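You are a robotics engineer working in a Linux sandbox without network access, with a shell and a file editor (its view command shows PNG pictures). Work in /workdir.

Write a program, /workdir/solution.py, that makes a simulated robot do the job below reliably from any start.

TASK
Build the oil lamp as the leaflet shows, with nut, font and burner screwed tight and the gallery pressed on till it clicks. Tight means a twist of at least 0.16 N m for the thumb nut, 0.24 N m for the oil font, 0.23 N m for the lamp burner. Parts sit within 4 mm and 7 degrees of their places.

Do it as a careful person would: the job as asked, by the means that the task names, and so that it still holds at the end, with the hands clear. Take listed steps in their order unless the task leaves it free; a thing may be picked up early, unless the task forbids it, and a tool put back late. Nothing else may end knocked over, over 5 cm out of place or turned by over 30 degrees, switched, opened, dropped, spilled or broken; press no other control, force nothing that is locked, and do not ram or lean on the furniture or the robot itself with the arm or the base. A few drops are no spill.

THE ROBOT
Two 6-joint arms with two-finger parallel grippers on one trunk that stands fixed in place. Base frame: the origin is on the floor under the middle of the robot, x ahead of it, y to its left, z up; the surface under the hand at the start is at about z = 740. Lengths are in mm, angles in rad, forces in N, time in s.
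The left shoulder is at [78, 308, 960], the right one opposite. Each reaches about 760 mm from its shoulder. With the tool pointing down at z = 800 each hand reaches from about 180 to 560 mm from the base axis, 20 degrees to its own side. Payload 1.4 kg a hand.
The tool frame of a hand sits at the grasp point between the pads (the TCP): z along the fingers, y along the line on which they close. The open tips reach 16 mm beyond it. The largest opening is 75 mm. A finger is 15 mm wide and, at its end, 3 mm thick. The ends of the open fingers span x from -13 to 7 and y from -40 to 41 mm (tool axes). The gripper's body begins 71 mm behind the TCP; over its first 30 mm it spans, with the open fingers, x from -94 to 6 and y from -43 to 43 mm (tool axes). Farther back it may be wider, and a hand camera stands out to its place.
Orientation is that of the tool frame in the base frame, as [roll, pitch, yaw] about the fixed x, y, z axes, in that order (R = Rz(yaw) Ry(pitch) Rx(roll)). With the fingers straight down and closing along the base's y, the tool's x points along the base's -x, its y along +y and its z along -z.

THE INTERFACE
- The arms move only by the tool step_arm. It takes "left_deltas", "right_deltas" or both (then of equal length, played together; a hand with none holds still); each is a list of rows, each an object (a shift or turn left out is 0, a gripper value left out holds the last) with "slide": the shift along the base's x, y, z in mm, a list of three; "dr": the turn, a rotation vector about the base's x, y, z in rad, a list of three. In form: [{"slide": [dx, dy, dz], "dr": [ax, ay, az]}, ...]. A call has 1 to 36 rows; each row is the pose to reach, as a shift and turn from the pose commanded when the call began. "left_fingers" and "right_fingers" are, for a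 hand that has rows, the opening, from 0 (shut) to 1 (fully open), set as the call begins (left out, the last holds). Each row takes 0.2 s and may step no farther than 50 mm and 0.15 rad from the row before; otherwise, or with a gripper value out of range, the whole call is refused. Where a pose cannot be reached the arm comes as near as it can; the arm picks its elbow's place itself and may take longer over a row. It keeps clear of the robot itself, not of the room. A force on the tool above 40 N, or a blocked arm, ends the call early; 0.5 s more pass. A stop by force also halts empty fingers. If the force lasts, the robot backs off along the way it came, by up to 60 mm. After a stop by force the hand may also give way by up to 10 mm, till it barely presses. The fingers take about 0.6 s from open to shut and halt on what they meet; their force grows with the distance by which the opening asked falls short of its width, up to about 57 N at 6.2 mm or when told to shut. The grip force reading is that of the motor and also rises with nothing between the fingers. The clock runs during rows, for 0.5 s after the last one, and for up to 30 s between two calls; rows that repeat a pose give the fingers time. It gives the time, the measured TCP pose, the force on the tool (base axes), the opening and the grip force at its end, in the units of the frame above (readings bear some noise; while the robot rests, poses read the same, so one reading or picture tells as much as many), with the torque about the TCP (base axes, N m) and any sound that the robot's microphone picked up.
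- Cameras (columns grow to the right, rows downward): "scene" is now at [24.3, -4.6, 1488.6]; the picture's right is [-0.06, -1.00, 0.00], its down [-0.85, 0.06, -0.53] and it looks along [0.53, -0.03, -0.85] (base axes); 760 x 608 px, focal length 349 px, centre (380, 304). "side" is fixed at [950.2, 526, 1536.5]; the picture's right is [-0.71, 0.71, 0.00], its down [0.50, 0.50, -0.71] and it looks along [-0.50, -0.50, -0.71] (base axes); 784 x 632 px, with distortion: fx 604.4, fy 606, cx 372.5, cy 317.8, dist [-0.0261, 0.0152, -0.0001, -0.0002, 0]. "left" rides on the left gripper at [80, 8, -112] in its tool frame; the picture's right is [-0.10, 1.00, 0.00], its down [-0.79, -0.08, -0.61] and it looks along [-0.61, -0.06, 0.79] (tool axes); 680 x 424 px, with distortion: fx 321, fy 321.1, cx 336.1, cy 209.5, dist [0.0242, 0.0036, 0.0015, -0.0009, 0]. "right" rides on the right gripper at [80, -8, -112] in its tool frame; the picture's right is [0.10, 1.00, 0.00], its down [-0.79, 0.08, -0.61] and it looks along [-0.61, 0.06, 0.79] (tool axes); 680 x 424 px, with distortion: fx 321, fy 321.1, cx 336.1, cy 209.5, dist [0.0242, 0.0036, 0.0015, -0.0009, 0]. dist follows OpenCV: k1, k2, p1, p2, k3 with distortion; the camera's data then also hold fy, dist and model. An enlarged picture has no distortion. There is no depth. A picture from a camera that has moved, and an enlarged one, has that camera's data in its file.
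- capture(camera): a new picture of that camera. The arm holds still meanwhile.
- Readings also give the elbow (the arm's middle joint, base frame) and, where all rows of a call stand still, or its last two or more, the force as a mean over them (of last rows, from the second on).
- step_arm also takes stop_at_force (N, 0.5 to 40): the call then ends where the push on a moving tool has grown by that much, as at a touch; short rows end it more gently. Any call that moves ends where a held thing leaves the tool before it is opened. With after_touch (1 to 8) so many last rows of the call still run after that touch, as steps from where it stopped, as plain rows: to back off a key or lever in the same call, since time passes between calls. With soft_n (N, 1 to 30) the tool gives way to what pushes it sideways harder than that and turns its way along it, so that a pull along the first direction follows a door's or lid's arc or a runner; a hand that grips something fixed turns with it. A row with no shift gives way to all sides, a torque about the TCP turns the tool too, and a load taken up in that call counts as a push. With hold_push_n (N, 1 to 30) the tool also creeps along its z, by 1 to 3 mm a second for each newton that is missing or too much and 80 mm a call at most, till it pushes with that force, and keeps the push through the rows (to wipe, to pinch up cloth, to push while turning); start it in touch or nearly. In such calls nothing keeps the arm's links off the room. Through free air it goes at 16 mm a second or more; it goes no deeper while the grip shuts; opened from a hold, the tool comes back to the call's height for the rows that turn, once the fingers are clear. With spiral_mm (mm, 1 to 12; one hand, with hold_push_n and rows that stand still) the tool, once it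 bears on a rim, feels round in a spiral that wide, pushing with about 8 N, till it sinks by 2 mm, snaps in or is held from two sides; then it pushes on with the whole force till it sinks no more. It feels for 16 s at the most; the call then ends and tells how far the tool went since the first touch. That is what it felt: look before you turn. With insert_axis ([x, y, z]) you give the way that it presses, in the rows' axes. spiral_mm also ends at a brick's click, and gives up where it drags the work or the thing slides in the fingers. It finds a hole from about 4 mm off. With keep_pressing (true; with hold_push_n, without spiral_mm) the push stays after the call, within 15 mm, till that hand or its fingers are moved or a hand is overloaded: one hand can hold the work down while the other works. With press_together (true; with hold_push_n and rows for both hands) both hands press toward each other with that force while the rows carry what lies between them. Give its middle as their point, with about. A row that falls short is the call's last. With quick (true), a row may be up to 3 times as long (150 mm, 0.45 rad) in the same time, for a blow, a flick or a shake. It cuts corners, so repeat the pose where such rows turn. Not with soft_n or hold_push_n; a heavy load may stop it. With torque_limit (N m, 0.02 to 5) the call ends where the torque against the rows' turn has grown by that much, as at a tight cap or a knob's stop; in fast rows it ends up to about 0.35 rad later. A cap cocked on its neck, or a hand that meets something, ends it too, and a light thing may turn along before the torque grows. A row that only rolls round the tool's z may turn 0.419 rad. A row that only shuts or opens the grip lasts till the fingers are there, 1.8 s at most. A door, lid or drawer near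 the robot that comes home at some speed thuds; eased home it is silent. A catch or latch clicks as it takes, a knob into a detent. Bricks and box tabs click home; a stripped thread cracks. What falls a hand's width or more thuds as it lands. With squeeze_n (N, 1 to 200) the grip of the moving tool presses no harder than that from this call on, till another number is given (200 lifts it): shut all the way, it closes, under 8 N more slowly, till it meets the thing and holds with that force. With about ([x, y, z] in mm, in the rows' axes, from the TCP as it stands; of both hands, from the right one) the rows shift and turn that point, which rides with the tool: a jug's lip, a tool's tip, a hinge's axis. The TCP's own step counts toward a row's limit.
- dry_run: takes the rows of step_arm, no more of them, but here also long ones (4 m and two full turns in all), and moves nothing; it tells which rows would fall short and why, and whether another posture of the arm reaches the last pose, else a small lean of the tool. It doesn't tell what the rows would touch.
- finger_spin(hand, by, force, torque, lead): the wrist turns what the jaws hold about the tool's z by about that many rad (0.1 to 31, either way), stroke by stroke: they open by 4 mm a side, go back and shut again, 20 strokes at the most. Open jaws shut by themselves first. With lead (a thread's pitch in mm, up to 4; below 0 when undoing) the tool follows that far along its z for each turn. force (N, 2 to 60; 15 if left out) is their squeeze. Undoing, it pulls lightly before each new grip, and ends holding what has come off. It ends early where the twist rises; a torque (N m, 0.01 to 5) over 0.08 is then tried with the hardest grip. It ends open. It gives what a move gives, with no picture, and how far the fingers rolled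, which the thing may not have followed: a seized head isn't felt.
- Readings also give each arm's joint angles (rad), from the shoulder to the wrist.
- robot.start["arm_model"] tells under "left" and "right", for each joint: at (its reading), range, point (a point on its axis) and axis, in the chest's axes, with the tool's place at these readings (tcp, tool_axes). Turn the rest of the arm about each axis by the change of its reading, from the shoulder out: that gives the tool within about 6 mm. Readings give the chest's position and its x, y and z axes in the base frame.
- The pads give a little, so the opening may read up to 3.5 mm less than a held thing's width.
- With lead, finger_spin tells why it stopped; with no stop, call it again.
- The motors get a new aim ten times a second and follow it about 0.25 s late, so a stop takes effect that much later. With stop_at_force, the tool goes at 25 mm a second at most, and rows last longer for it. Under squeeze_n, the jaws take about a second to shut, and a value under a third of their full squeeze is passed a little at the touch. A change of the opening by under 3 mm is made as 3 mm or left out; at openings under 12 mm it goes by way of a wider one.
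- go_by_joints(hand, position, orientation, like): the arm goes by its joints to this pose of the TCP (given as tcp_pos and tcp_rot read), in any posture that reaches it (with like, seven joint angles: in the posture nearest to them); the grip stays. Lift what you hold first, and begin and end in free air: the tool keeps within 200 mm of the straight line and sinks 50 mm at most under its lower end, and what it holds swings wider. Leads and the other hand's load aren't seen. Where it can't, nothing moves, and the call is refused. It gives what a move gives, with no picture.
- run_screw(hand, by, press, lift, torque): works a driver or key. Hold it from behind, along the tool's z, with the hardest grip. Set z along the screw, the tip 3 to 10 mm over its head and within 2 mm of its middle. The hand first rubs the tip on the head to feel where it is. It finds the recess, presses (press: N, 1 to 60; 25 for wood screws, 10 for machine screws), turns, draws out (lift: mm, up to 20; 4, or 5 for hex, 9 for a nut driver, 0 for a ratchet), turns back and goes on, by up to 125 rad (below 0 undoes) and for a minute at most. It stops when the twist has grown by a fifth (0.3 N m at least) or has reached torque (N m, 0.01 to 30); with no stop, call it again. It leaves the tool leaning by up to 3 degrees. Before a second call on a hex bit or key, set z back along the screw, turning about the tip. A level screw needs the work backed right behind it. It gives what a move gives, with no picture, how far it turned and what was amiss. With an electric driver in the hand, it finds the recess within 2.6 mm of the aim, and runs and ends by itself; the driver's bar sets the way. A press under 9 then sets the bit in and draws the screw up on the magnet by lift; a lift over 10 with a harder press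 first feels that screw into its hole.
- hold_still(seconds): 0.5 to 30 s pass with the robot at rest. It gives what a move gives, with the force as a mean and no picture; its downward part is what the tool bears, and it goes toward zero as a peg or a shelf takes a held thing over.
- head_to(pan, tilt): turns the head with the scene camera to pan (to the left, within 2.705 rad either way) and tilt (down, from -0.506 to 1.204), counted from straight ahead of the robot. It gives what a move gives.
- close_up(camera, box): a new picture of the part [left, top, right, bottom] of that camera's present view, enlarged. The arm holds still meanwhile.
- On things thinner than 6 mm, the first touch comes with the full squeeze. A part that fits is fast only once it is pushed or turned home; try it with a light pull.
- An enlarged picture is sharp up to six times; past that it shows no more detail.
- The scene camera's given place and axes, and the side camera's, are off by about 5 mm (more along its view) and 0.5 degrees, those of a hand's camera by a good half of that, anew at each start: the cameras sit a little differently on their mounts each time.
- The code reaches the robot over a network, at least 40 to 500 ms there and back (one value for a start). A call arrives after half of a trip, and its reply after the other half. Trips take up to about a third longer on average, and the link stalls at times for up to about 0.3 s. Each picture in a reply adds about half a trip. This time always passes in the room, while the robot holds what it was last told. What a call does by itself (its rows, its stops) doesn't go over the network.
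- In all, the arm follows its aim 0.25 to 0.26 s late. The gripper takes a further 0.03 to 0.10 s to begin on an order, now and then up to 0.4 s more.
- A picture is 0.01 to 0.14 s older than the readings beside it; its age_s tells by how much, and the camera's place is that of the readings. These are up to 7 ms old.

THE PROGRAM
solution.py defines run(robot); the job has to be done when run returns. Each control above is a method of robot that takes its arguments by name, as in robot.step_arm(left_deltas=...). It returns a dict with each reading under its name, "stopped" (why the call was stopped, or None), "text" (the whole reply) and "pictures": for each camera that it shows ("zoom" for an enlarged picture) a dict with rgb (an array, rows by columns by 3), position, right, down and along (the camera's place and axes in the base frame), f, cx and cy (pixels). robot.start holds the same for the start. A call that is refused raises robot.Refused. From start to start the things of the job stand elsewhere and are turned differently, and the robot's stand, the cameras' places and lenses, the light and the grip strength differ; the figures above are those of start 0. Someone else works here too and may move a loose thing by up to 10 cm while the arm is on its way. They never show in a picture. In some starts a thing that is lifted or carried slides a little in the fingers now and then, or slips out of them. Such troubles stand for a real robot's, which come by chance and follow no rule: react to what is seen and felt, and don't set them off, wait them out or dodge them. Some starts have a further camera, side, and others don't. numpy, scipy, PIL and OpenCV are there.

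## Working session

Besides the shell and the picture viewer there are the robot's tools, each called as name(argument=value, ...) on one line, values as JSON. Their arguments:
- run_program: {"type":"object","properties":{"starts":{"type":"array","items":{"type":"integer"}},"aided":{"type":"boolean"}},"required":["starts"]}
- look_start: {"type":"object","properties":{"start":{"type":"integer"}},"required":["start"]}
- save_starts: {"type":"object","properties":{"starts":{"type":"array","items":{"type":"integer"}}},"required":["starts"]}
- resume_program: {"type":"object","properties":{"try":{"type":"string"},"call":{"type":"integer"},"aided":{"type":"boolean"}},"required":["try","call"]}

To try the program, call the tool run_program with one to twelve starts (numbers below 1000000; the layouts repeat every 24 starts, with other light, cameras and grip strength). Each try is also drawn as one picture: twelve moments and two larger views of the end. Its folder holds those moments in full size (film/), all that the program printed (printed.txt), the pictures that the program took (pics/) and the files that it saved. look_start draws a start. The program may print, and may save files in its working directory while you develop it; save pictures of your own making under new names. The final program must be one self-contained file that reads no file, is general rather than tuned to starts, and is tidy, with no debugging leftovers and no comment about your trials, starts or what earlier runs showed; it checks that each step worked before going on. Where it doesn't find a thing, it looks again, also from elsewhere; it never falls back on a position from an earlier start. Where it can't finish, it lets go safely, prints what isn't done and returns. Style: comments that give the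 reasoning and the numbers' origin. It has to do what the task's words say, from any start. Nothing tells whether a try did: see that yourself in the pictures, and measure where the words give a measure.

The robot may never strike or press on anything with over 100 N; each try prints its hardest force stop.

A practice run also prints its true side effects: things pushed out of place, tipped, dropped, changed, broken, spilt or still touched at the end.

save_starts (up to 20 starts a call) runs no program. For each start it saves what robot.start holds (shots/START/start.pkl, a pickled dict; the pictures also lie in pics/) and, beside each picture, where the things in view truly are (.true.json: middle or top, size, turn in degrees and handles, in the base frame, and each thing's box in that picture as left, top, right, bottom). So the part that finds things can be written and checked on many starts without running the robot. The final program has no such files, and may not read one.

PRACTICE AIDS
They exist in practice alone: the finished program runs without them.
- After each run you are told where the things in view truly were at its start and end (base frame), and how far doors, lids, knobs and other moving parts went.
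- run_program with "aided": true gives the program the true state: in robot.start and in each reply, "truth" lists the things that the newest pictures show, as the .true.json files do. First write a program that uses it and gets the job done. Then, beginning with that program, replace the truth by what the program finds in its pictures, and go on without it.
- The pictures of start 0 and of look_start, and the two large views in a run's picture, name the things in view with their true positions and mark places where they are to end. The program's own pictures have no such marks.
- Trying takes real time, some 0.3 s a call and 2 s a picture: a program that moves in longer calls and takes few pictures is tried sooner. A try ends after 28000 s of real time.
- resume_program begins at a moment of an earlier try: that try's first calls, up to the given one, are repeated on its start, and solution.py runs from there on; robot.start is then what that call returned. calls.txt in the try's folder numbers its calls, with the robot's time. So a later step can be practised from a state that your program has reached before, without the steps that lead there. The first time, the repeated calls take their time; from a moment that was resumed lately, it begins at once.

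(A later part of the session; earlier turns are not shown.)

View /workdir/pics/a.png

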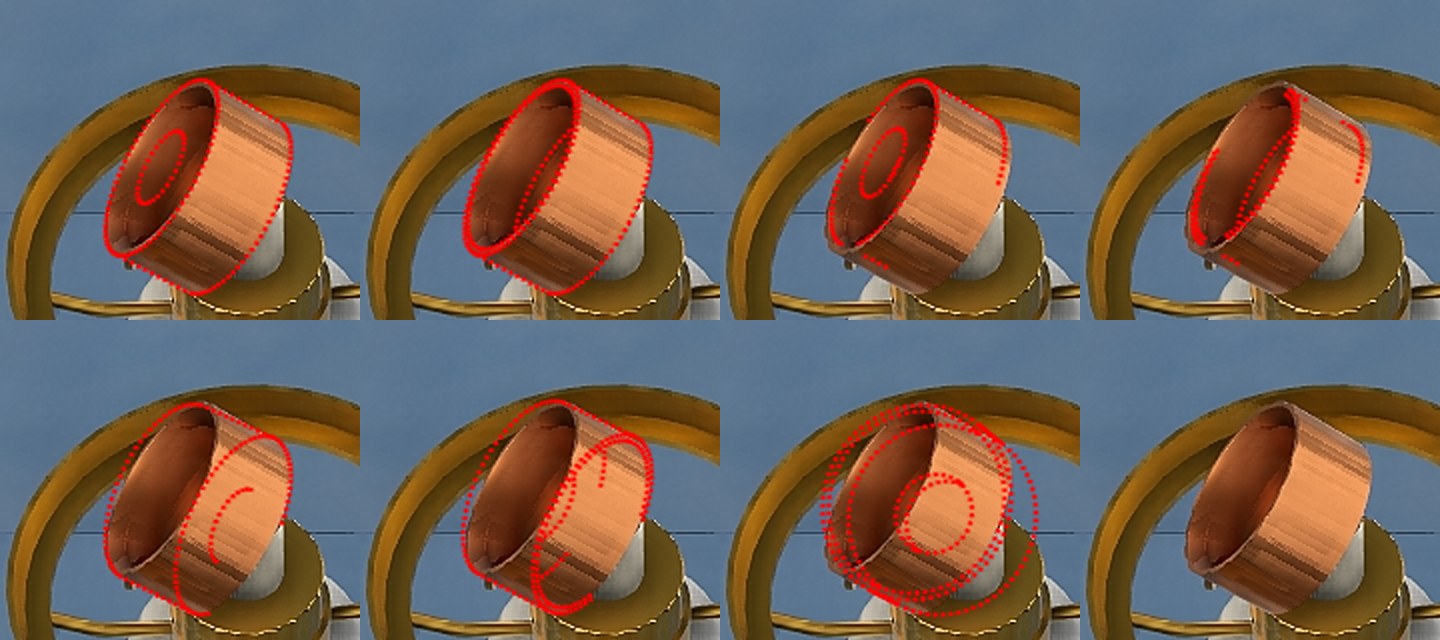

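```bash
cd /workdir; wc -l src/*.py; cat src/1_geometry.py src/2_shapes.py
```

```text
   234 src/1_geometry.py
   301 src/2_shapes.py
   155 src/3_vision.py
   279 src/4_world.py
   244 src/5_finder.py
   186 src/6_space.py
   212 src/7_rig.py
   194 src/8_scout.py
   221 src/9_planner.py
   417 src/a_job.py
  2443 total
"""Builds the oil lamp of the leaflet with the two-armed robot.

The arms are soft and their readings are off by degrees, while the parts fit to a millimetre or
two. So all is done by sight: the outline of each part is matched to the edges in the pictures,
and one Kalman filter keeps the poses of the things together with the errors of the arms and
cameras. One hand works, the other watches from the side.

The base is first set down midway before the robot, where both arms can reach the top of the
finished lamp. Then each part is fetched, put on, screwed or pressed, and checked. Whatever is
not where it should be is looked for again, and stood upright if it has fallen.

Units are mm, rad, N and N m; a pose is a 4 x 4 matrix.
"""
from collections import namedtuple
from functools import cached_property, partial

import cv2
import numpy as np
from scipy.sparse.csgraph import dijkstra
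from scipy.spatial import ConvexHull
from scipy.spatial.distance import cdist
from scipy.spatial.transform import Rotation

DEG = np.pi / 180
TABLE = 740.0
SIDE = {'left': 1, 'right': -1}
OTHER = {'left': 'right', 'right': 'left'}
EYE = np.eye(4)


class Trouble(Exception):
    """A step did not go as planned; the robot has to look again before it goes on."""


# ---------------------------------------------------------------------------- geometry

def rot(vector):
    return cv2.Rodrigues(np.array(vector, float))[0]


def rotvec(R):
    return Rotation.from_matrix(R).as_rotvec()


def axis_turn(k, angle):
    """The rotation about the k-th axis. Like most of what follows, it also takes arrays."""
    R = np.zeros(np.shape(angle) + (3, 3))
    i, j, c, s = (k + 1) % 3, (k + 2) % 3, np.cos(angle), np.sin(angle)
    R[..., k, k], R[..., i, i], R[..., j, j], R[..., i, j], R[..., j, i] = 1, c, c, -s, s
    return R


rx, ry, rz = [partial(axis_turn, k) for k in range(3)]


def pose(R, p=0):
    T = np.zeros(np.broadcast_shapes(R.shape[:-2], np.shape(p)[:-1]) + (4, 4))
    T[..., :3, :3], T[..., :3, 3], T[..., 3, 3] = R, p, 1
    return T


def shift(p):
    return pose(EYE[:3, :3], p)


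def up(dz):
    return shift(np.multiply.outer(dz, EYE[2, :3]))


def spin(angle):
    return pose(rz(angle))


def inv(T):
    return pose(T[:3, :3].T, -T[:3, :3].T @ T[:3, 3])


def apply(T, points):
    return np.asarray(points) @ T[:3, :3].T + T[:3, 3]


def norm(v):
    return np.linalg.norm(v, axis=-1)


def unit(v):
    return v / np.maximum(norm(v), 1e-9)[..., None]


def step_of(x):
    """The pose of a small step x = [turn, shift]."""
    return pose(rot(x[:3]), x[3:])


def nudge(T, x):
    """T turned about its own origin and shifted, both in the outer axes."""
    return pose(rot(x[:3]) @ T[:3, :3], T[:3, 3] + x[3:])


def difference(T, T0):
    """The nudge that takes T0 to T."""
    return np.r_[rotvec(T[:3, :3] @ T0[:3, :3].T), T[:3, 3] - T0[:3, 3]]


def twists(p, R=EYE[:3, :3]):
    """As columns, the spatial twists of turning about p and of shifting, along the axes R."""
    B = np.zeros((6, 6))
    B[:3, :3] = B[3:, 3:] = R
    B[3:, :3] = np.cross(p, R.T).T
    return B


def yaw_of(T):
    return np.arctan2(T[1, 0], T[0, 0])


def tilt_of(T):
    return np.arccos(np.clip(T[..., 2, 2], -1, 1))


def level(T):
    """T stood upright, with its turn about the vertical kept."""
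    return pose(rz(np.arctan2(T[1, 0] - T[0, 1], T[0, 0] + T[1, 1])), T[:3, 3])


def wrap(angle):
    return (angle + np.pi) % (2 * np.pi) - np.pi


def joined(rows, last):
    """The rows with one more column."""
    shape = np.broadcast_shapes(np.shape(rows)[:-1], np.shape(last))
    return np.concatenate([np.broadcast_to(rows, shape + np.shape(rows)[-1:]),
                           np.broadcast_to(last, shape)[..., None]], -1)


def grid(*values):
    """Each combination of the values, as a row."""
    return np.stack(np.meshgrid(*values, indexing='ij'), -1).reshape(-1, len(values))


# ---------------------------------------------------------------------------- the arms' build

# Link lengths and joint ranges as in robot.start['arm_model'], without its idle third joint.
UPPER_ARM, FOREARM, CRANK, WRIST_LINK = 264.0, np.hypot(245, 60), np.arctan2(60, 245), 74.0
WRIST = np.array([-44.0, 0, -166.3])
LOWEST = np.array([-2.58, -1.536, CRANK + 0.12, -1.536, -1.536, -2.059])
HIGHEST = np.array([2.58, 2.059, 3.054, 1.536, 1.536, 2.059])
# N m per rad, measured as the joints' lag behind their command under known loads.
STIFFNESS = np.array([80.0, 80, 80, 10, 10, 10])


def shoulder(hand):
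    return np.array([60.0, 300 * SIDE[hand], 960])


def linkage(hand, q):
    """The tool's pose, and a point on each joint's axis with that axis."""
    pan, lift, elbow, pitch, yaw, roll = np.moveaxis(q, -1, 0)
    Z = rz(pan)
    p1 = shoulder(hand) + 20 * Z[..., 0]
    p2 = p1 + UPPER_ARM * (Z @ ry(lift))[..., 2]
    p3 = p2 + FOREARM * (Z @ ry(lift + elbow - CRANK))[..., 2]
    R3 = Z @ ry(lift + elbow + pitch)
    p4 = p3 + WRIST_LINK * R3[..., 2]
    R = R3 @ rx(yaw) @ rz(roll)
    axes = np.stack([Z[..., 2], Z[..., 1], Z[..., 1], Z[..., 1], R3[..., 0], R[..., 2]], -2)
    return pose(R, p4 - R @ WRIST), np.stack([shoulder(hand) + 0 * p1, p1, p2, p3, p4, p4], -2), axes


def bends(joints, axes):
    """The corners of the arm: the forearm is cranked at the elbow, and a motor juts from the wrist."""
    run = joints[..., 3, :] - joints[..., 2, :]
    crank = np.sin(CRANK) * (np.sin(CRANK) * run + np.cos(CRANK) * np.cross(run, axes[..., 2, :]))
    corners = joints[..., [1, 2, 2, 3, 4, 4], :]
    corners[..., 2, :] += crank
    corners[..., 5, :] -= 75 * axes[..., 4, :]
    return corners


def forward(hand, q):
    return linkage(hand, q)[0]


def inverse(hand, T):
    """The joint angles of a tool pose, elbow up. If it is too far, the elbow is straight."""
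    x, y, z = np.moveaxis(T[..., :3, 3] + T[..., :3, :3] @ WRIST - shoulder(hand), -1, 0)
    pan = np.arctan2(y, x)
    M = rz(-pan) @ T[..., :3, :3]
    pitch = np.arctan2(M[..., 0, 2], M[..., 2, 2]) % (2 * np.pi)
    out, high = np.hypot(x, y) - 20 - WRIST_LINK * np.sin(pitch), z - WRIST_LINK * np.cos(pitch)
    c = np.clip((out ** 2 + high ** 2 - UPPER_ARM ** 2 - FOREARM ** 2) / (2 * UPPER_ARM * FOREARM), -1, 1)
    bend = np.arccos(c)
    lift = np.arctan2(out, high) - np.arctan2(FOREARM * np.sin(bend), UPPER_ARM + FOREARM * c)
    return np.stack([pan, lift, bend + CRANK, pitch - lift - bend - CRANK,
                     np.arcsin(np.clip(-M[..., 1, 2], -1, 1)), np.arctan2(M[..., 1, 0], M[..., 1, 1])], -1)


def in_range(q, margin=0.05):
    return ((q > LOWEST + margin) & (q < HIGHEST - margin)).all(-1)


def joint_torques(hand, q, force, point):
    """What a force on a point of the tool does to each joint."""
    T, P, A = linkage(hand, q)
    return np.cross(A, apply(T, point) - P) @ force / 1000


def weight_torques(T, P, A):
    """The same for the arm's own weight; rough masses do, as their effect is calibrated."""
    middles = np.vstack([P[0], (P[1:4] + P[2:5]) / 2, P[4], apply(T, [-30, 0, -110])])
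    kg = np.array([0, 1.2, 0.9, 0.45, 0.4, 0.8])
    moments = np.array([kg[j:] @ (middles[j:] - P[j]) for j in range(6)])
    return (np.cross(moments, [0, 0, -9.81e-3]) * A).sum(1)


def heading(hand, point):
    d = point[..., :2] - shoulder(hand)[:2]
    return np.arctan2(d[..., 1], d[..., 0])


def distance(hand, point):
    return norm(point[..., :2] - shoulder(hand)[:2])


def lean(azimuth, tilt):
    """The fingers pointing down, tilted toward an azimuth, and closing on a level line."""
    return rz(azimuth) @ ry(np.pi - tilt)


def azimuth_of(tool):
    return np.arctan2(-tool[..., 0, 1], tool[..., 1, 1])


# ---------------------------------------------------------------------------- shapes

class Turned:
    """A body of revolution. Its profile runs counter-clockwise in (r, z); a third number marks
    a corner that is rounded and shows no line."""

    def __init__(self, profile):
        self.p = np.array([v[:2] for v in profile], float)
        self.sharp = np.array([len(v) == 2 for v in profile])
        self.d = np.roll(self.p, -1, 0) - self.p
        self.n = unit(np.c_[self.d[:, 1], -self.d[:, 0]])
< truncated lines 297-318 >
... 0:
                count = max(12, int(2 * np.pi * r / spacing))
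                a = (np.arange(count) + 0.5) * 2 * np.pi / count
                toward = np.c_[rho * np.cos(a) - r, np.full(count, eye[2] - z)]
                before, after = toward @ self.n[i - 1] > 0, toward @ self.n[i] > 0
                a = azimuth + a[before | after if self.sharp[i] else before != after]
                out.append((self.swing(self.p[i], a), self.swing(EYE[0, :2], a + np.pi / 2),
                            self.swing(self.corner_n[i], a)))
            nr, nz = self.n[i]
            grazing = nr * r - nz * (eye[2] - z)
            if i in self.faces and abs(grazing) < abs(nr) * rho:
                points = self.along(i, spacing)
                for sign in (1, -1):
                    a = np.full(len(points), azimuth + sign * np.arccos(grazing / (nr * rho)))
                    out.append((self.swing(points, a), self.swing(unit(self.d[i]), a),
                                self.swing(self.n[i], a)))
        return [np.vstack(column) for column in zip(*out)]

    def hides(self, X, eye):
        """Which of the sight lines from the points X to the eye cut one of its cones."""
        D = eye - X
        p, d, n = self.p[self.faces], self.d[self.faces], self.n[self.faces]
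        A, B, C = [(u[:, :2] * v[:, :2]).sum(1)[:, None] for u, v in ((D, D), (X, D), (X, X))]
        e, g, m = (n * p).sum(1) - n[:, 1] * X[:, 2:], -n[:, 1] * D[:, 2:], n[:, 0] ** 2
        a, b, c = m * A - g * g, m * B - e * g, m * C - e * e
        square = np.where(m < 1e-9, 0, b * b - a * c)
        hit = np.zeros(len(X), bool)
        for sign in (1, -1):
            t = (sign * np.sqrt(np.abs(square)) - b) / np.where(np.abs(a) < 1e-9, 1e-9, a)
            r = np.sqrt(np.abs(A * t * t + 2 * B * t + C)) - p[:, 0]
            z = X[:, 2:] + t * D[:, 2:] - p[:, 1]
            share = (r * d[:, 0] + z * d[:, 1]) / (d * d).sum(1)
            hit |= ((square >= 0) & (t > 0) & (t < 1) & (share >= 0) & (share <= 1)
                    & (np.abs(r * n[:, 0] + z * n[:, 1]) < 0.05)).any(1)
        return hit

    def skin(self, spacing):
        """Points all over the surface, with their normals."""
        out = []
        for i in self.faces:
            for point in self.along(i, spacing):
                a = np.linspace(0, 2 * np.pi, max(4, int(2 * np.pi * point[0] / spacing)), False)
                out.append(np.c_[self.swing(point, a + i), self.swing(self.n[i], a + i)])
        return np.vstack(out)

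    @cached_property
    def distances(self):
        """The distance to it over (r, z) in half millimetres; z begins 80 mm below its foot."""
        outside = np.ones((680, 300), np.uint8)
        cv2.fillPoly(outside, [np.round((self.p + [0, 80]) * 32).astype(np.int32)], 0, shift=4)
        return cv2.distanceTransform(outside, cv2.DIST_L2, cv2.DIST_MASK_PRECISE) / 2

    def gap(self, X):
        return self.distances[(2 * X[:, 2] + 160.5).clip(0, 679).astype(int),
                              (2 * np.hypot(X[:, 0], X[:, 1]) + 0.5).clip(0, 299).astype(int)]


class Convex:
    """The convex body round some points."""

    def __init__(self, points):
        self.points = np.array(points, float)
        self.planes = ConvexHull(self.points).equations
        self.centre = (self.points.min(0) + self.points.max(0)) / 2
        self.reach = norm(self.points - self.centre).max()

    def hides(self, X, eye):
        height = X @ self.planes[:, :3].T + self.planes[:, 3]
        rate = (eye - X) @ self.planes[:, :3].T
        t = -height / np.where(np.abs(rate) < 1e-9, 1e-9, rate)
        return np.where(rate < 0, t, 0).max(1).clip(0) < np.where(rate > 0, t, 1).min(1).clip(None, 1)


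class Box(Convex):
    """A box round the origin; core holds its half sides."""

    def __init__(self, *sides):
        self.core = np.array(sides) / 2
        super().__init__((np.array(list(np.ndindex(2, 2, 2))) * 2 - 1) * self.core)

    def along(self, k, spacing):
        count = max(1, round(2 * self.core[k] / spacing))
        return ((np.arange(count) + 0.5) * 2 / count - 1) * self.core[k]

    def edges(self, eye, spacing):
        out = []
        for k in range(3):
            axis, run = EYE[k, :3], self.along(k, spacing)[:, None]
            for corner in self.points[self.points[:, k] > 0] * (1 - axis):
                out.append((corner + run * axis, 0 * run + axis, 0 * run + unit(np.sign(corner))))
        return [np.vstack(column) for column in zip(*out)]

    def skin(self, spacing):
        out = []
        for k in range(3):
            face = np.insert(grid(*[self.along(j, spacing) for j in range(3) if j != k]), k, 0, 1)
            out += [np.c_[face + side * self.core, 0 * face + side] for side in (EYE[k, :3], -EYE[k, :3])]
        return np.vstack(out)

    def gap(self, X):
        return norm((np.abs(X) - self.core).clip(0))


def turned(*profile):
    return Turned(profile), EYE


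def slab(depth, width, height, T=EYE):
    return Box(depth, width, height), T @ up(height / 2)


def bar(start, end, radius, azimuth=0.0):
    """A round bar between two points (r, z) of the half plane at an azimuth."""
    d = np.subtract(end, start)
    shape = Turned([(0, 0), (radius, 0), (radius, norm(d)), (0, norm(d))])
    return shape, spin(azimuth) @ pose(ry(np.arctan2(*d)), [start[0], 0, start[1]])


class Grip:
    """Where the pads close: at a height on the part, over a width, so deep along the tool's z,
    and on its axis or on a wall that far out."""

    def __init__(self, height, width, depth, out=0.0):
        self.height, self.width, self.out = height, width, out
        self.point = np.array([1.0, 0, depth])      # the pads' middle lies at x = 1
        self.opening = min(75, width + 16)

    def tool(self, T, azimuth, tilt):
        """The tool's pose that takes a part at T."""
        R = lean(azimuth, tilt)
        return pose(R, apply(T, [0, 0, self.height]) + self.out * R[..., 1] - R @ self.point)


class Part:
    """A thing's shape and how to handle it. Its frame has z along its axis, from its foot.

    seat is the height of its foot over the table in the finished lamp, mouth the height at
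    which it begins to go on. A part with a twist is screwed down the last mm, its thread.
    period is the turn after which it looks the same, 0 if it is round.
    """

    def __init__(self, pieces, colours, grips=(), seat=0.0, mouth=168.0, kg=0.0, squeeze=200,
                 thread=0.0, twist=0.0, period=0.0, reversible=False, glass=False):
        self.pieces, self.colours, self.grips = pieces, colours.split(), grips
        # Sight puts a part on the lamp 1.4 to 3 mm above its true height, and all goes by sight.
        self.seat, self.mouth = seat and seat + 2, mouth + 2
        self.rest, self.twist, self.kg, self.squeeze = self.seat + thread, twist, kg, squeeze
        self.period, self.reversible, self.glass = period, reversible, glass
        self.turn_step = 0.07 if glass else 0.13        # faint edges need a finer search
        self.body = [(shape, P) for shape, P in pieces if P[2, 2] > 0.8]
        self.trim = [(shape, P) for shape, P in pieces if P[2, 2] <= 0.8]       # spokes, knob
        corners = np.vstack([apply(P, shape.points) for shape, P in pieces])
        self.height, self.radius = corners[:, 2].max(), norm(corners[:, :2]).max()
        self.middle = np.array([0, 0, self.height / 2])
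        self.reach = norm(corners - self.middle).max()
        self.spacing = np.clip(self.reach / 6, 3, 10)
        self.skin = self.surface(self.spacing)
        # The centre of mass, as an integral over the surface (Gauss), and its height over the
        # table for each degree of tilt: the part comes to rest in the dips of that curve.
        z, nz = self.surface(self.spacing / 3)[:, [2, 5]].T
        self.mass_centre = np.array([0, 0, (z * z * nz).sum() / (2 * z * nz).sum()])
        rim = np.vstack([apply(P, shape.points) for shape, P in self.body]) - self.mass_centre
        tilts = np.arange(181)[:, None] * DEG
        self.rise = (norm(rim[:, :2]) * np.sin(tilts) - rim[:, 2] * np.cos(tilts)).max(1)

    def surface(self, spacing):
        skins = [(shape.skin(spacing), P) for shape, P in self.pieces]
        return np.vstack([np.c_[apply(P, s[:, :3]), s[:, 3:] @ P[:3, :3].T] for s, P in skins])

    def resting_tilt(self, tilt):
        """The tilt at which it comes to rest when it is let go at a tilt."""
        k = round(tilt / DEG)
        while True:
            lower = min(range(max(0, k - 2), min(181, k + 3)), key=lambda j: self.rise[j])
            if self.rise[lower] >= self.rise[k]:
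                return k * DEG
            k = lower

    def lying(self, R, xy=(0, 0), floor=TABLE):
        """Its pose when it is turned by R and touches the floor, its centre of mass over xy."""
        height = np.interp(tilt_of(R) / DEG, np.arange(181), self.rise)
        return pose(R, joined(xy, floor + height) - R @ self.mass_centre)


def wall_grips(height, thickness, depth, radius):
    return [Grip(height, thickness, depth, side * radius) for side in (1, -1)]


# The profiles were measured in close pictures from several sides, the seats and mouths on the
# built lamp, the weights from the arm's sag. The parts stand in the leaflet's order. Low parts
# are held by the fingers' last 6 mm, to keep the tips off what lies below.
PARTS = {
    'base': Part([slab(130, 130, 20), turned((0, 20), (4, 20), (4, 165), (2, 168), (0, 168))],
                 'green brass', [Grip(135, 8, 0)], kg=0.8, period=np.pi / 2),
    'dome': Part([turned((4.5, 0), (28, 0), (28, 8.8), (20.2, 16), (11, 19.5, 0), (4.5, 20))],
                 'brass', [Grip(7.5, 56, 10.5)], seat=20, squeeze=30),
    'black ring': Part([turned((4.5, 0), (10, 0, 0), (17, 2), (17, 12), (10, 14, 0), (4.5, 14))],
                       'dark', [Grip(8, 34, 10.5)], seat=40, squeeze=30, reversible=True),
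    'stem': Part([turned((4.5, 0), (13.4, 0), (19.9, 7.1, 0), (19.9, 17.8, 0), (11.5, 32.2, 0),
                         (13.1, 38), (4.5, 38))],
                 'pale', [Grip(13, 40, 7)], seat=54, squeeze=30),
    'brass ring': Part([turned((4.5, 0), (8, 0, 0), (14, 2), (14, 10), (8, 12, 0), (4.5, 12))],
                       'brass', [Grip(7.5, 28, 10.5)], seat=92, squeeze=30, reversible=True),
    'bead': Part([turned((4.5, 0), (12.1, 0), (18.7, 6.2), (18.7, 17.8), (12.1, 24), (4.5, 24))],
                 'green', [Grip(12, 37.4, 8)], seat=104, squeeze=30, reversible=True),
    'cup': Part([turned((4.5, 0), (13, 0), (25, 6.7), (25, 14.1), (4.5, 14.1))],
                'brass', [Grip(10, 50, 10)], seat=128, squeeze=30),
    'nut': Part([turned((4.4, 0), (14, 0), (14, 12), (4.4, 12))],
                'pale blue', [Grip(7.5, 28, 10.5)], seat=143, thread=7, twist=0.16, reversible=True),
    'font': Part([turned((0, 0), (17.3, 0), (17.3, 5), (30.8, 13.2, 0), (33.2, 17.4, 0), (36, 27.4),
                         (33.2, 36.8, 0), (30.6, 42.8, 0), (21.4, 50, 0), (13.5, 50), (13.5, 71),
                         (12.6, 72), (9.4, 72), (9.4, 60), (0, 60))],
                 'pale brass', [Grip(62, 27, 8)], seat=156, thread=4, twist=0.24, kg=0.3),
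    'holder': Part([turned((14.2, 0), (21.2, 0), (21.2, 11.8), (14.2, 11.8)),
                    turned((52.2, 15.2), (62.8, 15.2), (62.8, 25.7), (61.1, 25.7), (58.8, 17.7),
                           (52.2, 17.7))]
                   + [bar(*ends, 1.5, (45 + 90 * k) * DEG) for k in range(4)
                      for ends in (((21, 6), (39, 6)), ((39, 6), (53, 15)))],
                   'brass', [Grip(8, 42.4, 10.5)] + wall_grips(22.5, 3, 12.5, 61.5),
                   seat=206, mouth=228, period=np.pi / 2),
    'burner': Part([turned((0, 0), (19.7, 0), (19.7, 16.2), (6, 16.2), (6, 39), (5.3, 41.5),
                           (4.1, 41.5), (4.1, 20), (0, 20)),
                    bar((19.7, 10), (29.5, 10), 1.3), bar((29.5, 10), (32.3, 10), 5.2)],
                   'brass', [Grip(10, 39.4, 9)], seat=218, mouth=228, thread=4, twist=0.23, period=2 * np.pi),
    'wick': Part([turned((6.5, 0), (9.1, 0), (9.1, 24), (6.5, 24))],
                 'pale', [Grip(16, 18.2, 9)], seat=234, mouth=259.5, squeeze=8, reversible=True),
    'gallery': Part([turned((10, 0), (24.2, 0), (24.2, 22), (22.6, 22), (22.6, 8), (10, 8))],
                    'copper', [Grip(14, 48.4, 8)], seat=234, mouth=258, squeeze=30),
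    'spreader': Part([turned((0, 0), (2.7, 0), (2.7, 13.3), (7, 13.3), (7, 25.5), (9.1, 25.5),
                             (9.1, 27.5), (0, 27.5))],
                     'pale blue', [Grip(25, 18.2, 9)], seat=245, mouth=259.5, squeeze=15),
    'chimney': Part([turned((17.7, 0), (19.7, 0), (19.7, 14, 0), (22.5, 26, 0), (22.5, 34.5, 0),
                            (15.9, 57, 0), (15.9, 112.2), (13.8, 112.2), (13.8, 57, 0), (17.7, 14, 0))],
                    'pale blue', [Grip(90, 31.8, 0)], seat=242, mouth=256, squeeze=30, glass=True),
    'shade': Part([turned((54, 0), (57.2, 0), (57.2, 11.3), (52.4, 32.1, 0), (41.2, 51.3, 0),
                          (29.1, 61), (29.1, 76), (25.9, 76), (25.9, 58), (54, 11.3, 0))],
                  'pale', [Grip(69, 58.2, 9)] + wall_grips(6, 3.2, 9, 55.6), seat=224, mouth=231.7),
    'crown': Part([turned((22.1, 0), (24.5, 0), (24.5, 7), (29.8, 7), (29.8, 19), (27.3, 19))],
                  'brass', [Grip(14.5, 59.6, 10.5)], seat=293, mouth=300, squeeze=30),
    'block': Part([slab(50, 50, 20)], 'wood', period=np.pi / 2),
    'leaflet': Part([slab(4, 424, 303, pose(ry(31 * DEG)))], 'pale', period=2 * np.pi),
}
ORDER = [name for name, part in PARTS.items() if part.seat]

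# The gripper, from the task's figures and its own camera's pictures: (z, thickness, back edge)
# along a finger, whose front edge runs at x = 7.
FINGER_SECTIONS = np.array([(-62, 25, -62), (-18, 11, -30), (16, 3.5, -5)])
TIPS = np.array([7.0, 0, 16])       # where leaning fingertips touch
FINGER = Convex([(x, y, z) for z, thick, back in FINGER_SECTIONS for x in (7, back) for y in (0, thick)])
SLIDE = Convex(grid([-95, -40], [0, 25], [-62, -46]))
PALM = Convex([(x, y, z) for x in (-94, 6) for y in (-43, 43) for z in (-62, -88)])
MOTOR = Turned([(0, 0), (29, 0), (29, 100), (0, 100)])
LINKS = [Turned([(0, -20), (40, -20), (40, length + 20), (0, length + 20)])
         for length in (UPPER_ARM, 60, 245, WRIST_LINK, 75)]
CAMERA = Convex(np.vstack([grid([0], [-8, 8], [-97, -113]), grid([68, 108], [-24, 24], [-102, -142])]))


def hand_pieces(width):
    sides = [np.diag([1.0, side, 1, 1]) @ shift([0, width / 2, 0]) for side in (1, -1)]
    return [(PALM, EYE), (MOTOR, shift([-44, 0, -190]))] + [(shape, T) for shape in (FINGER, SLIDE) for T in sides]


def arm_pieces(hand, q):
    _, joints, axes = linkage(hand, q)
    corners = bends(joints, axes)
    return [(link, pose(np.c_[np.cross(axes[1], run), axes[1], run], start))
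            for link, run, start in zip(LINKS, unit(np.diff(corners, axis=0)), corners)]
```

```bash
cd /workdir; cat src/8_scout.py
```

```text
# ---------------------------------------------------------------------------- keeping track

class Scout:
    """Finds the things, and keeps checking that they are where they should be."""

    def __init__(self, rig):
        self.rig, self.world = rig, rig.world
        self.doubted = set()        # they seem gone, but are kept clear of till the next survey

    def begin(self):
        rig = self.rig
        for hand in SIDE:
            rig.take_over(hand)
            rig.sweep(hand, [PARKED], opening=75)
        rig.call('head_to', pan=0.0, tilt=1.0)
        whole = rig.lens['scene'] = rig.picture('scene')
        rig.table = Table(whole)
        find(self.world, rig.table, [whole], ['leaflet'], least=0.3)
        find(self.world, rig.table, self.tiles(), self.lost())

    def lost(self):
        return [name for name in PARTS if name not in self.world.local and name != 'leaflet']

    def tiles(self):
        """The table top in eight enlarged pictures."""
        table = self.rig.table
        xy = grid([-0.5, 0.5], [-0.75, -0.25, 0.25, 0.75]) * table.half
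        return [self.rig.picture('scene', point, 210) for point in apply(table.T, joined(xy, 20))]

    def close_look(self, camera, name):
        return self.rig.look(camera, self.world.middle(name), PARTS[name].reach + 40)

    def calibrate(self, hand):
        """Learns an arm's errors by viewing the known things from seven unlike postures. Till then
        the hand may be 40 mm from where it is read, so it stays high."""
        rig, world = self.rig, self.world
        points = np.array([world.middle(name) for name in world.local if name != 'leaflet'])
        space = rig.space(hand)
        postures = np.vstack([space.viewpoints(point, [300, 380], [0.7, 1.0, 1.3], 80)[0]
                              for point in points[np.argsort(distance(hand, points))[:10:2]]])
        X = moved(np.linalg.inv(forward(hand, postures) @ world.mount[hand]), joined(points, 0))[..., :3]
        counts = (rig.lens[hand].inside(X, 30) & (X[..., 1] < 0) & (norm(X) < 550)).sum(1)
        postures = postures[np.argsort(-counts)[:max((counts >= 5).sum(), 40)]]
        novelty, good = np.full(len(postures), 9.0), 0
        for _ in range(14):
            posture = postures[novelty.argmax()]
            novelty = np.minimum(novelty, norm(postures - posture))
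            rig.travel(hand, posture, margin=70)
            good += fitting(world.observe(rig.picture(hand), least=4)) >= 4
            if good == 7:
                return rig.park(hand)
        raise Trouble(f'the {hand} camera does not show the things')

    def check(self, camera, name=None, close=False):
        """Takes a picture to see that all is in its place. The thing that is wanted must show in
        it, or else in an enlarged one. At other things that seem gone, the head looks closely."""
        shares = self.close_look(camera, name) if close else self.rig.look(camera)
        if name and shares.get(name, 0) < SEEN:
            self.world.jostle(name, 1.5)
            if self.close_look(camera, name).get(name, 0) < SEEN:
                self.doubted.add(name)
                raise Trouble(f'the {name} is not where it should be')
        for other in self.world.borne_by(None):
            if other not in ('leaflet', name) and shares.get(other, 1) < 0.3:
                self.world.stray(other, 2)
                if self.close_look('scene', other).get(other, 1) < 0.4:
                    self.doubted.add(other)
                    raise Trouble(f'the {other} is no longer where it was')

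    def survey(self):
        """Checks all that is on the table, and looks for what is gone: with the head, then on
        the lamp, then with the hands from other sides."""
        rig, world = self.rig, self.world
        for hand in SIDE:
            rig.park(hand)
        tiles = self.tiles()
        loose = [name for name in world.borne_by(None) if name != 'leaflet']
        for name in loose:
            world.jostle(name, 2)
        results = [world.observe(tile) for tile in tiles]
        for name in loose:
            share = max([shares[name] for shares in results if name in shares], default=1)
            if share < SEEN or name in self.doubted:
                if name == 'base':
                    self.find_lamp(tiles)
                else:
                    world.forget(name)
        self.doubted.clear()
        for name in find(world, rig.table, tiles, self.lost(), fallen=True):
            self.examine(name)
        for name in self.lost():
            self.hunt(name)

    def find_lamp(self, tiles):
        """Finds the base anew, and takes along what is on it."""
        world = self.world
        before, stack = world.pose('base'), {name: world.local[name] for name in world.borne_by('base')}
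        for name in [*stack, 'base']:
            world.forget(name)
        now = world.pose('base') if find(world, self.rig.table, tiles, ['base'], least=0.35) else before
        quarters = round((yaw_of(before) - yaw_of(now)) / (np.pi / 2))
        world.put('base', now @ spin(quarters * np.pi / 2), turn=0.03, side=3)
        for name, T in stack.items():
            world.put(name, world.pose('base') @ T, 'base', turn=0.1, side=0.5, axial=1)

    def view_from(self, hand, point, distances, elevations, side=None):
        """Brings a hand's camera to see a point, if it can; best from the azimuth side."""
        postures, choices = self.rig.space(hand).viewpoints(point, distances, elevations, 30)
        cost = norm(postures - self.world.q[hand]) * 0.1 + np.abs(choices[:, 3]) * 0.2
        if side is not None:
            cost += np.abs(wrap(choices[:, 0] - side))
        if len(cost):
            self.rig.travel(hand, postures[np.argsort(cost)], 75)
        return len(cost) > 0

    def examine(self, name):
        """From above, a part that is upside down looks much like an upright one. So one that may
        have fallen is viewed from near and low."""
        rig, world = self.rig, self.world
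        before, point = world.pose(name), world.middle(name)
        hand = min(SIDE, key=lambda hand: distance(hand, point))
        rig.park(OTHER[hand])
        if PARTS[name].seat and self.view_from(hand, point, [260, 330], [0.6, 0.8]):
            rig.look(hand)
            view = rig.picture(hand, point, PARTS[name].reach + 50)
            world.forget(name)
            if not find(world, rig.table, [view], [name], True, point, 20):
                world.put(name, before)
                world.jostle(name, 5)

    def hunt(self, name):
        """Looks for a thing that the head doesn't see, beginning where it was last."""
        rig, world = self.rig, self.world
        points = joined(rig.table.points(250, 110), TABLE)
        points = points[np.argsort(norm(points - world.last_seen.get(name, points.mean(0))))]
        if 'base' in world.local and PARTS[name].seat:
            point = apply(world.pose('base'), [0, 0, (PARTS[name].seat + world.lamp_top()) / 2])
            for hand in SIDE:
                rig.park(OTHER[hand])
                if self.view_from(hand, point, [330, 400], [0.3, 0.5]):
                    rig.look(hand)
                    if self.find_on_lamp(name, rig.picture(hand, point, 120)):
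                        return
        for point in points:
            for hand in SIDE:
                rig.park(OTHER[hand])
                if self.view_from(hand, point, [330, 400], [0.9, 1.3], SIDE[hand] * np.pi / 2):
                    view = rig.picture(hand)
                    world.observe(view)
                    if find(world, rig.table, [view], [name], True, point, 220):
                        return self.examine(name)

    def find_on_lamp(self, name, view):
        """Looks for a part all along the lamp's axis."""
        world, part = self.world, PARTS[name]
        world.forget(name)
        lamp, eye = world.pose('base'), world.eye(view)
        screens = [piece for pieces in world.screens(view).values() for piece in pieces]
        coarse = view.coarse(part, norm(lamp[:3, 3] - eye[:3, 3]))
        fits = [best_shift(coarse, eye, part.body, lamp @ up(z), np.array([lamp[:3, 2], eye[:3, 0]]), [9, 9],
                           others=screens) for z in np.arange(part.seat, world.lamp_top() + 10, 15)]
        if self.try_out(name, 'base', fits, view):
            return True
        world.forget(name)
        return False

    def try_out(self, name, parent, fits, view):
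        """Starts from the best three of some (score, pose) in turn, till the part fits the view."""
        for _, T in sorted(fits, key=lambda fit: -fit[0])[:3]:
            self.world.put(name, T, parent, tilt=0.08, turn=0.1, side=2.5, axial=2.5)
            if self.world.observe(view, [name]).get(name, 0) > SEEN + 0.1:
                return True
        return False

    def check_hold(self, hand):
        """Sees how a part lies in the fingers now: it may have slid, or swung between the pads."""
        rig, world = self.rig, self.world
        name = rig.held(hand)
        part = PARTS[name]
        world.loosen(name, tilt=0.03, turn=0.03, side=1.5, axial=3)
        view = rig.picture(hand, world.middle(name), part.reach + 35)
        if world.observe(view).get(name, 0) > SEEN + 0.1:
            return
        before, tool, eye = world.pose(name), world.pose(hand), world.eye(view)
        pads, coarse = tool @ shift([0, 0, 8]), view.coarse(part, norm(world.middle(name) - eye[:3, 3]))
        fits = [best_shift(coarse, eye, part.pieces, pads @ pose(ry(swing)) @ inv(pads) @ before,
                           tool[:3, [0, 2]].T, [30, 30], others=world.screens(view)[hand])
                for swing in np.arange(-0.8, 0.8, part.turn_step / 2)]
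        if not self.try_out(name, hand, fits, view):
            world.put(name, before, hand, tilt=0.05, turn=0.05, side=2, axial=3)
            if world.observe(view).get(name, 0) < SEEN - 0.1:
                raise Trouble(f'the {name} is not to be seen in the fingers')
```

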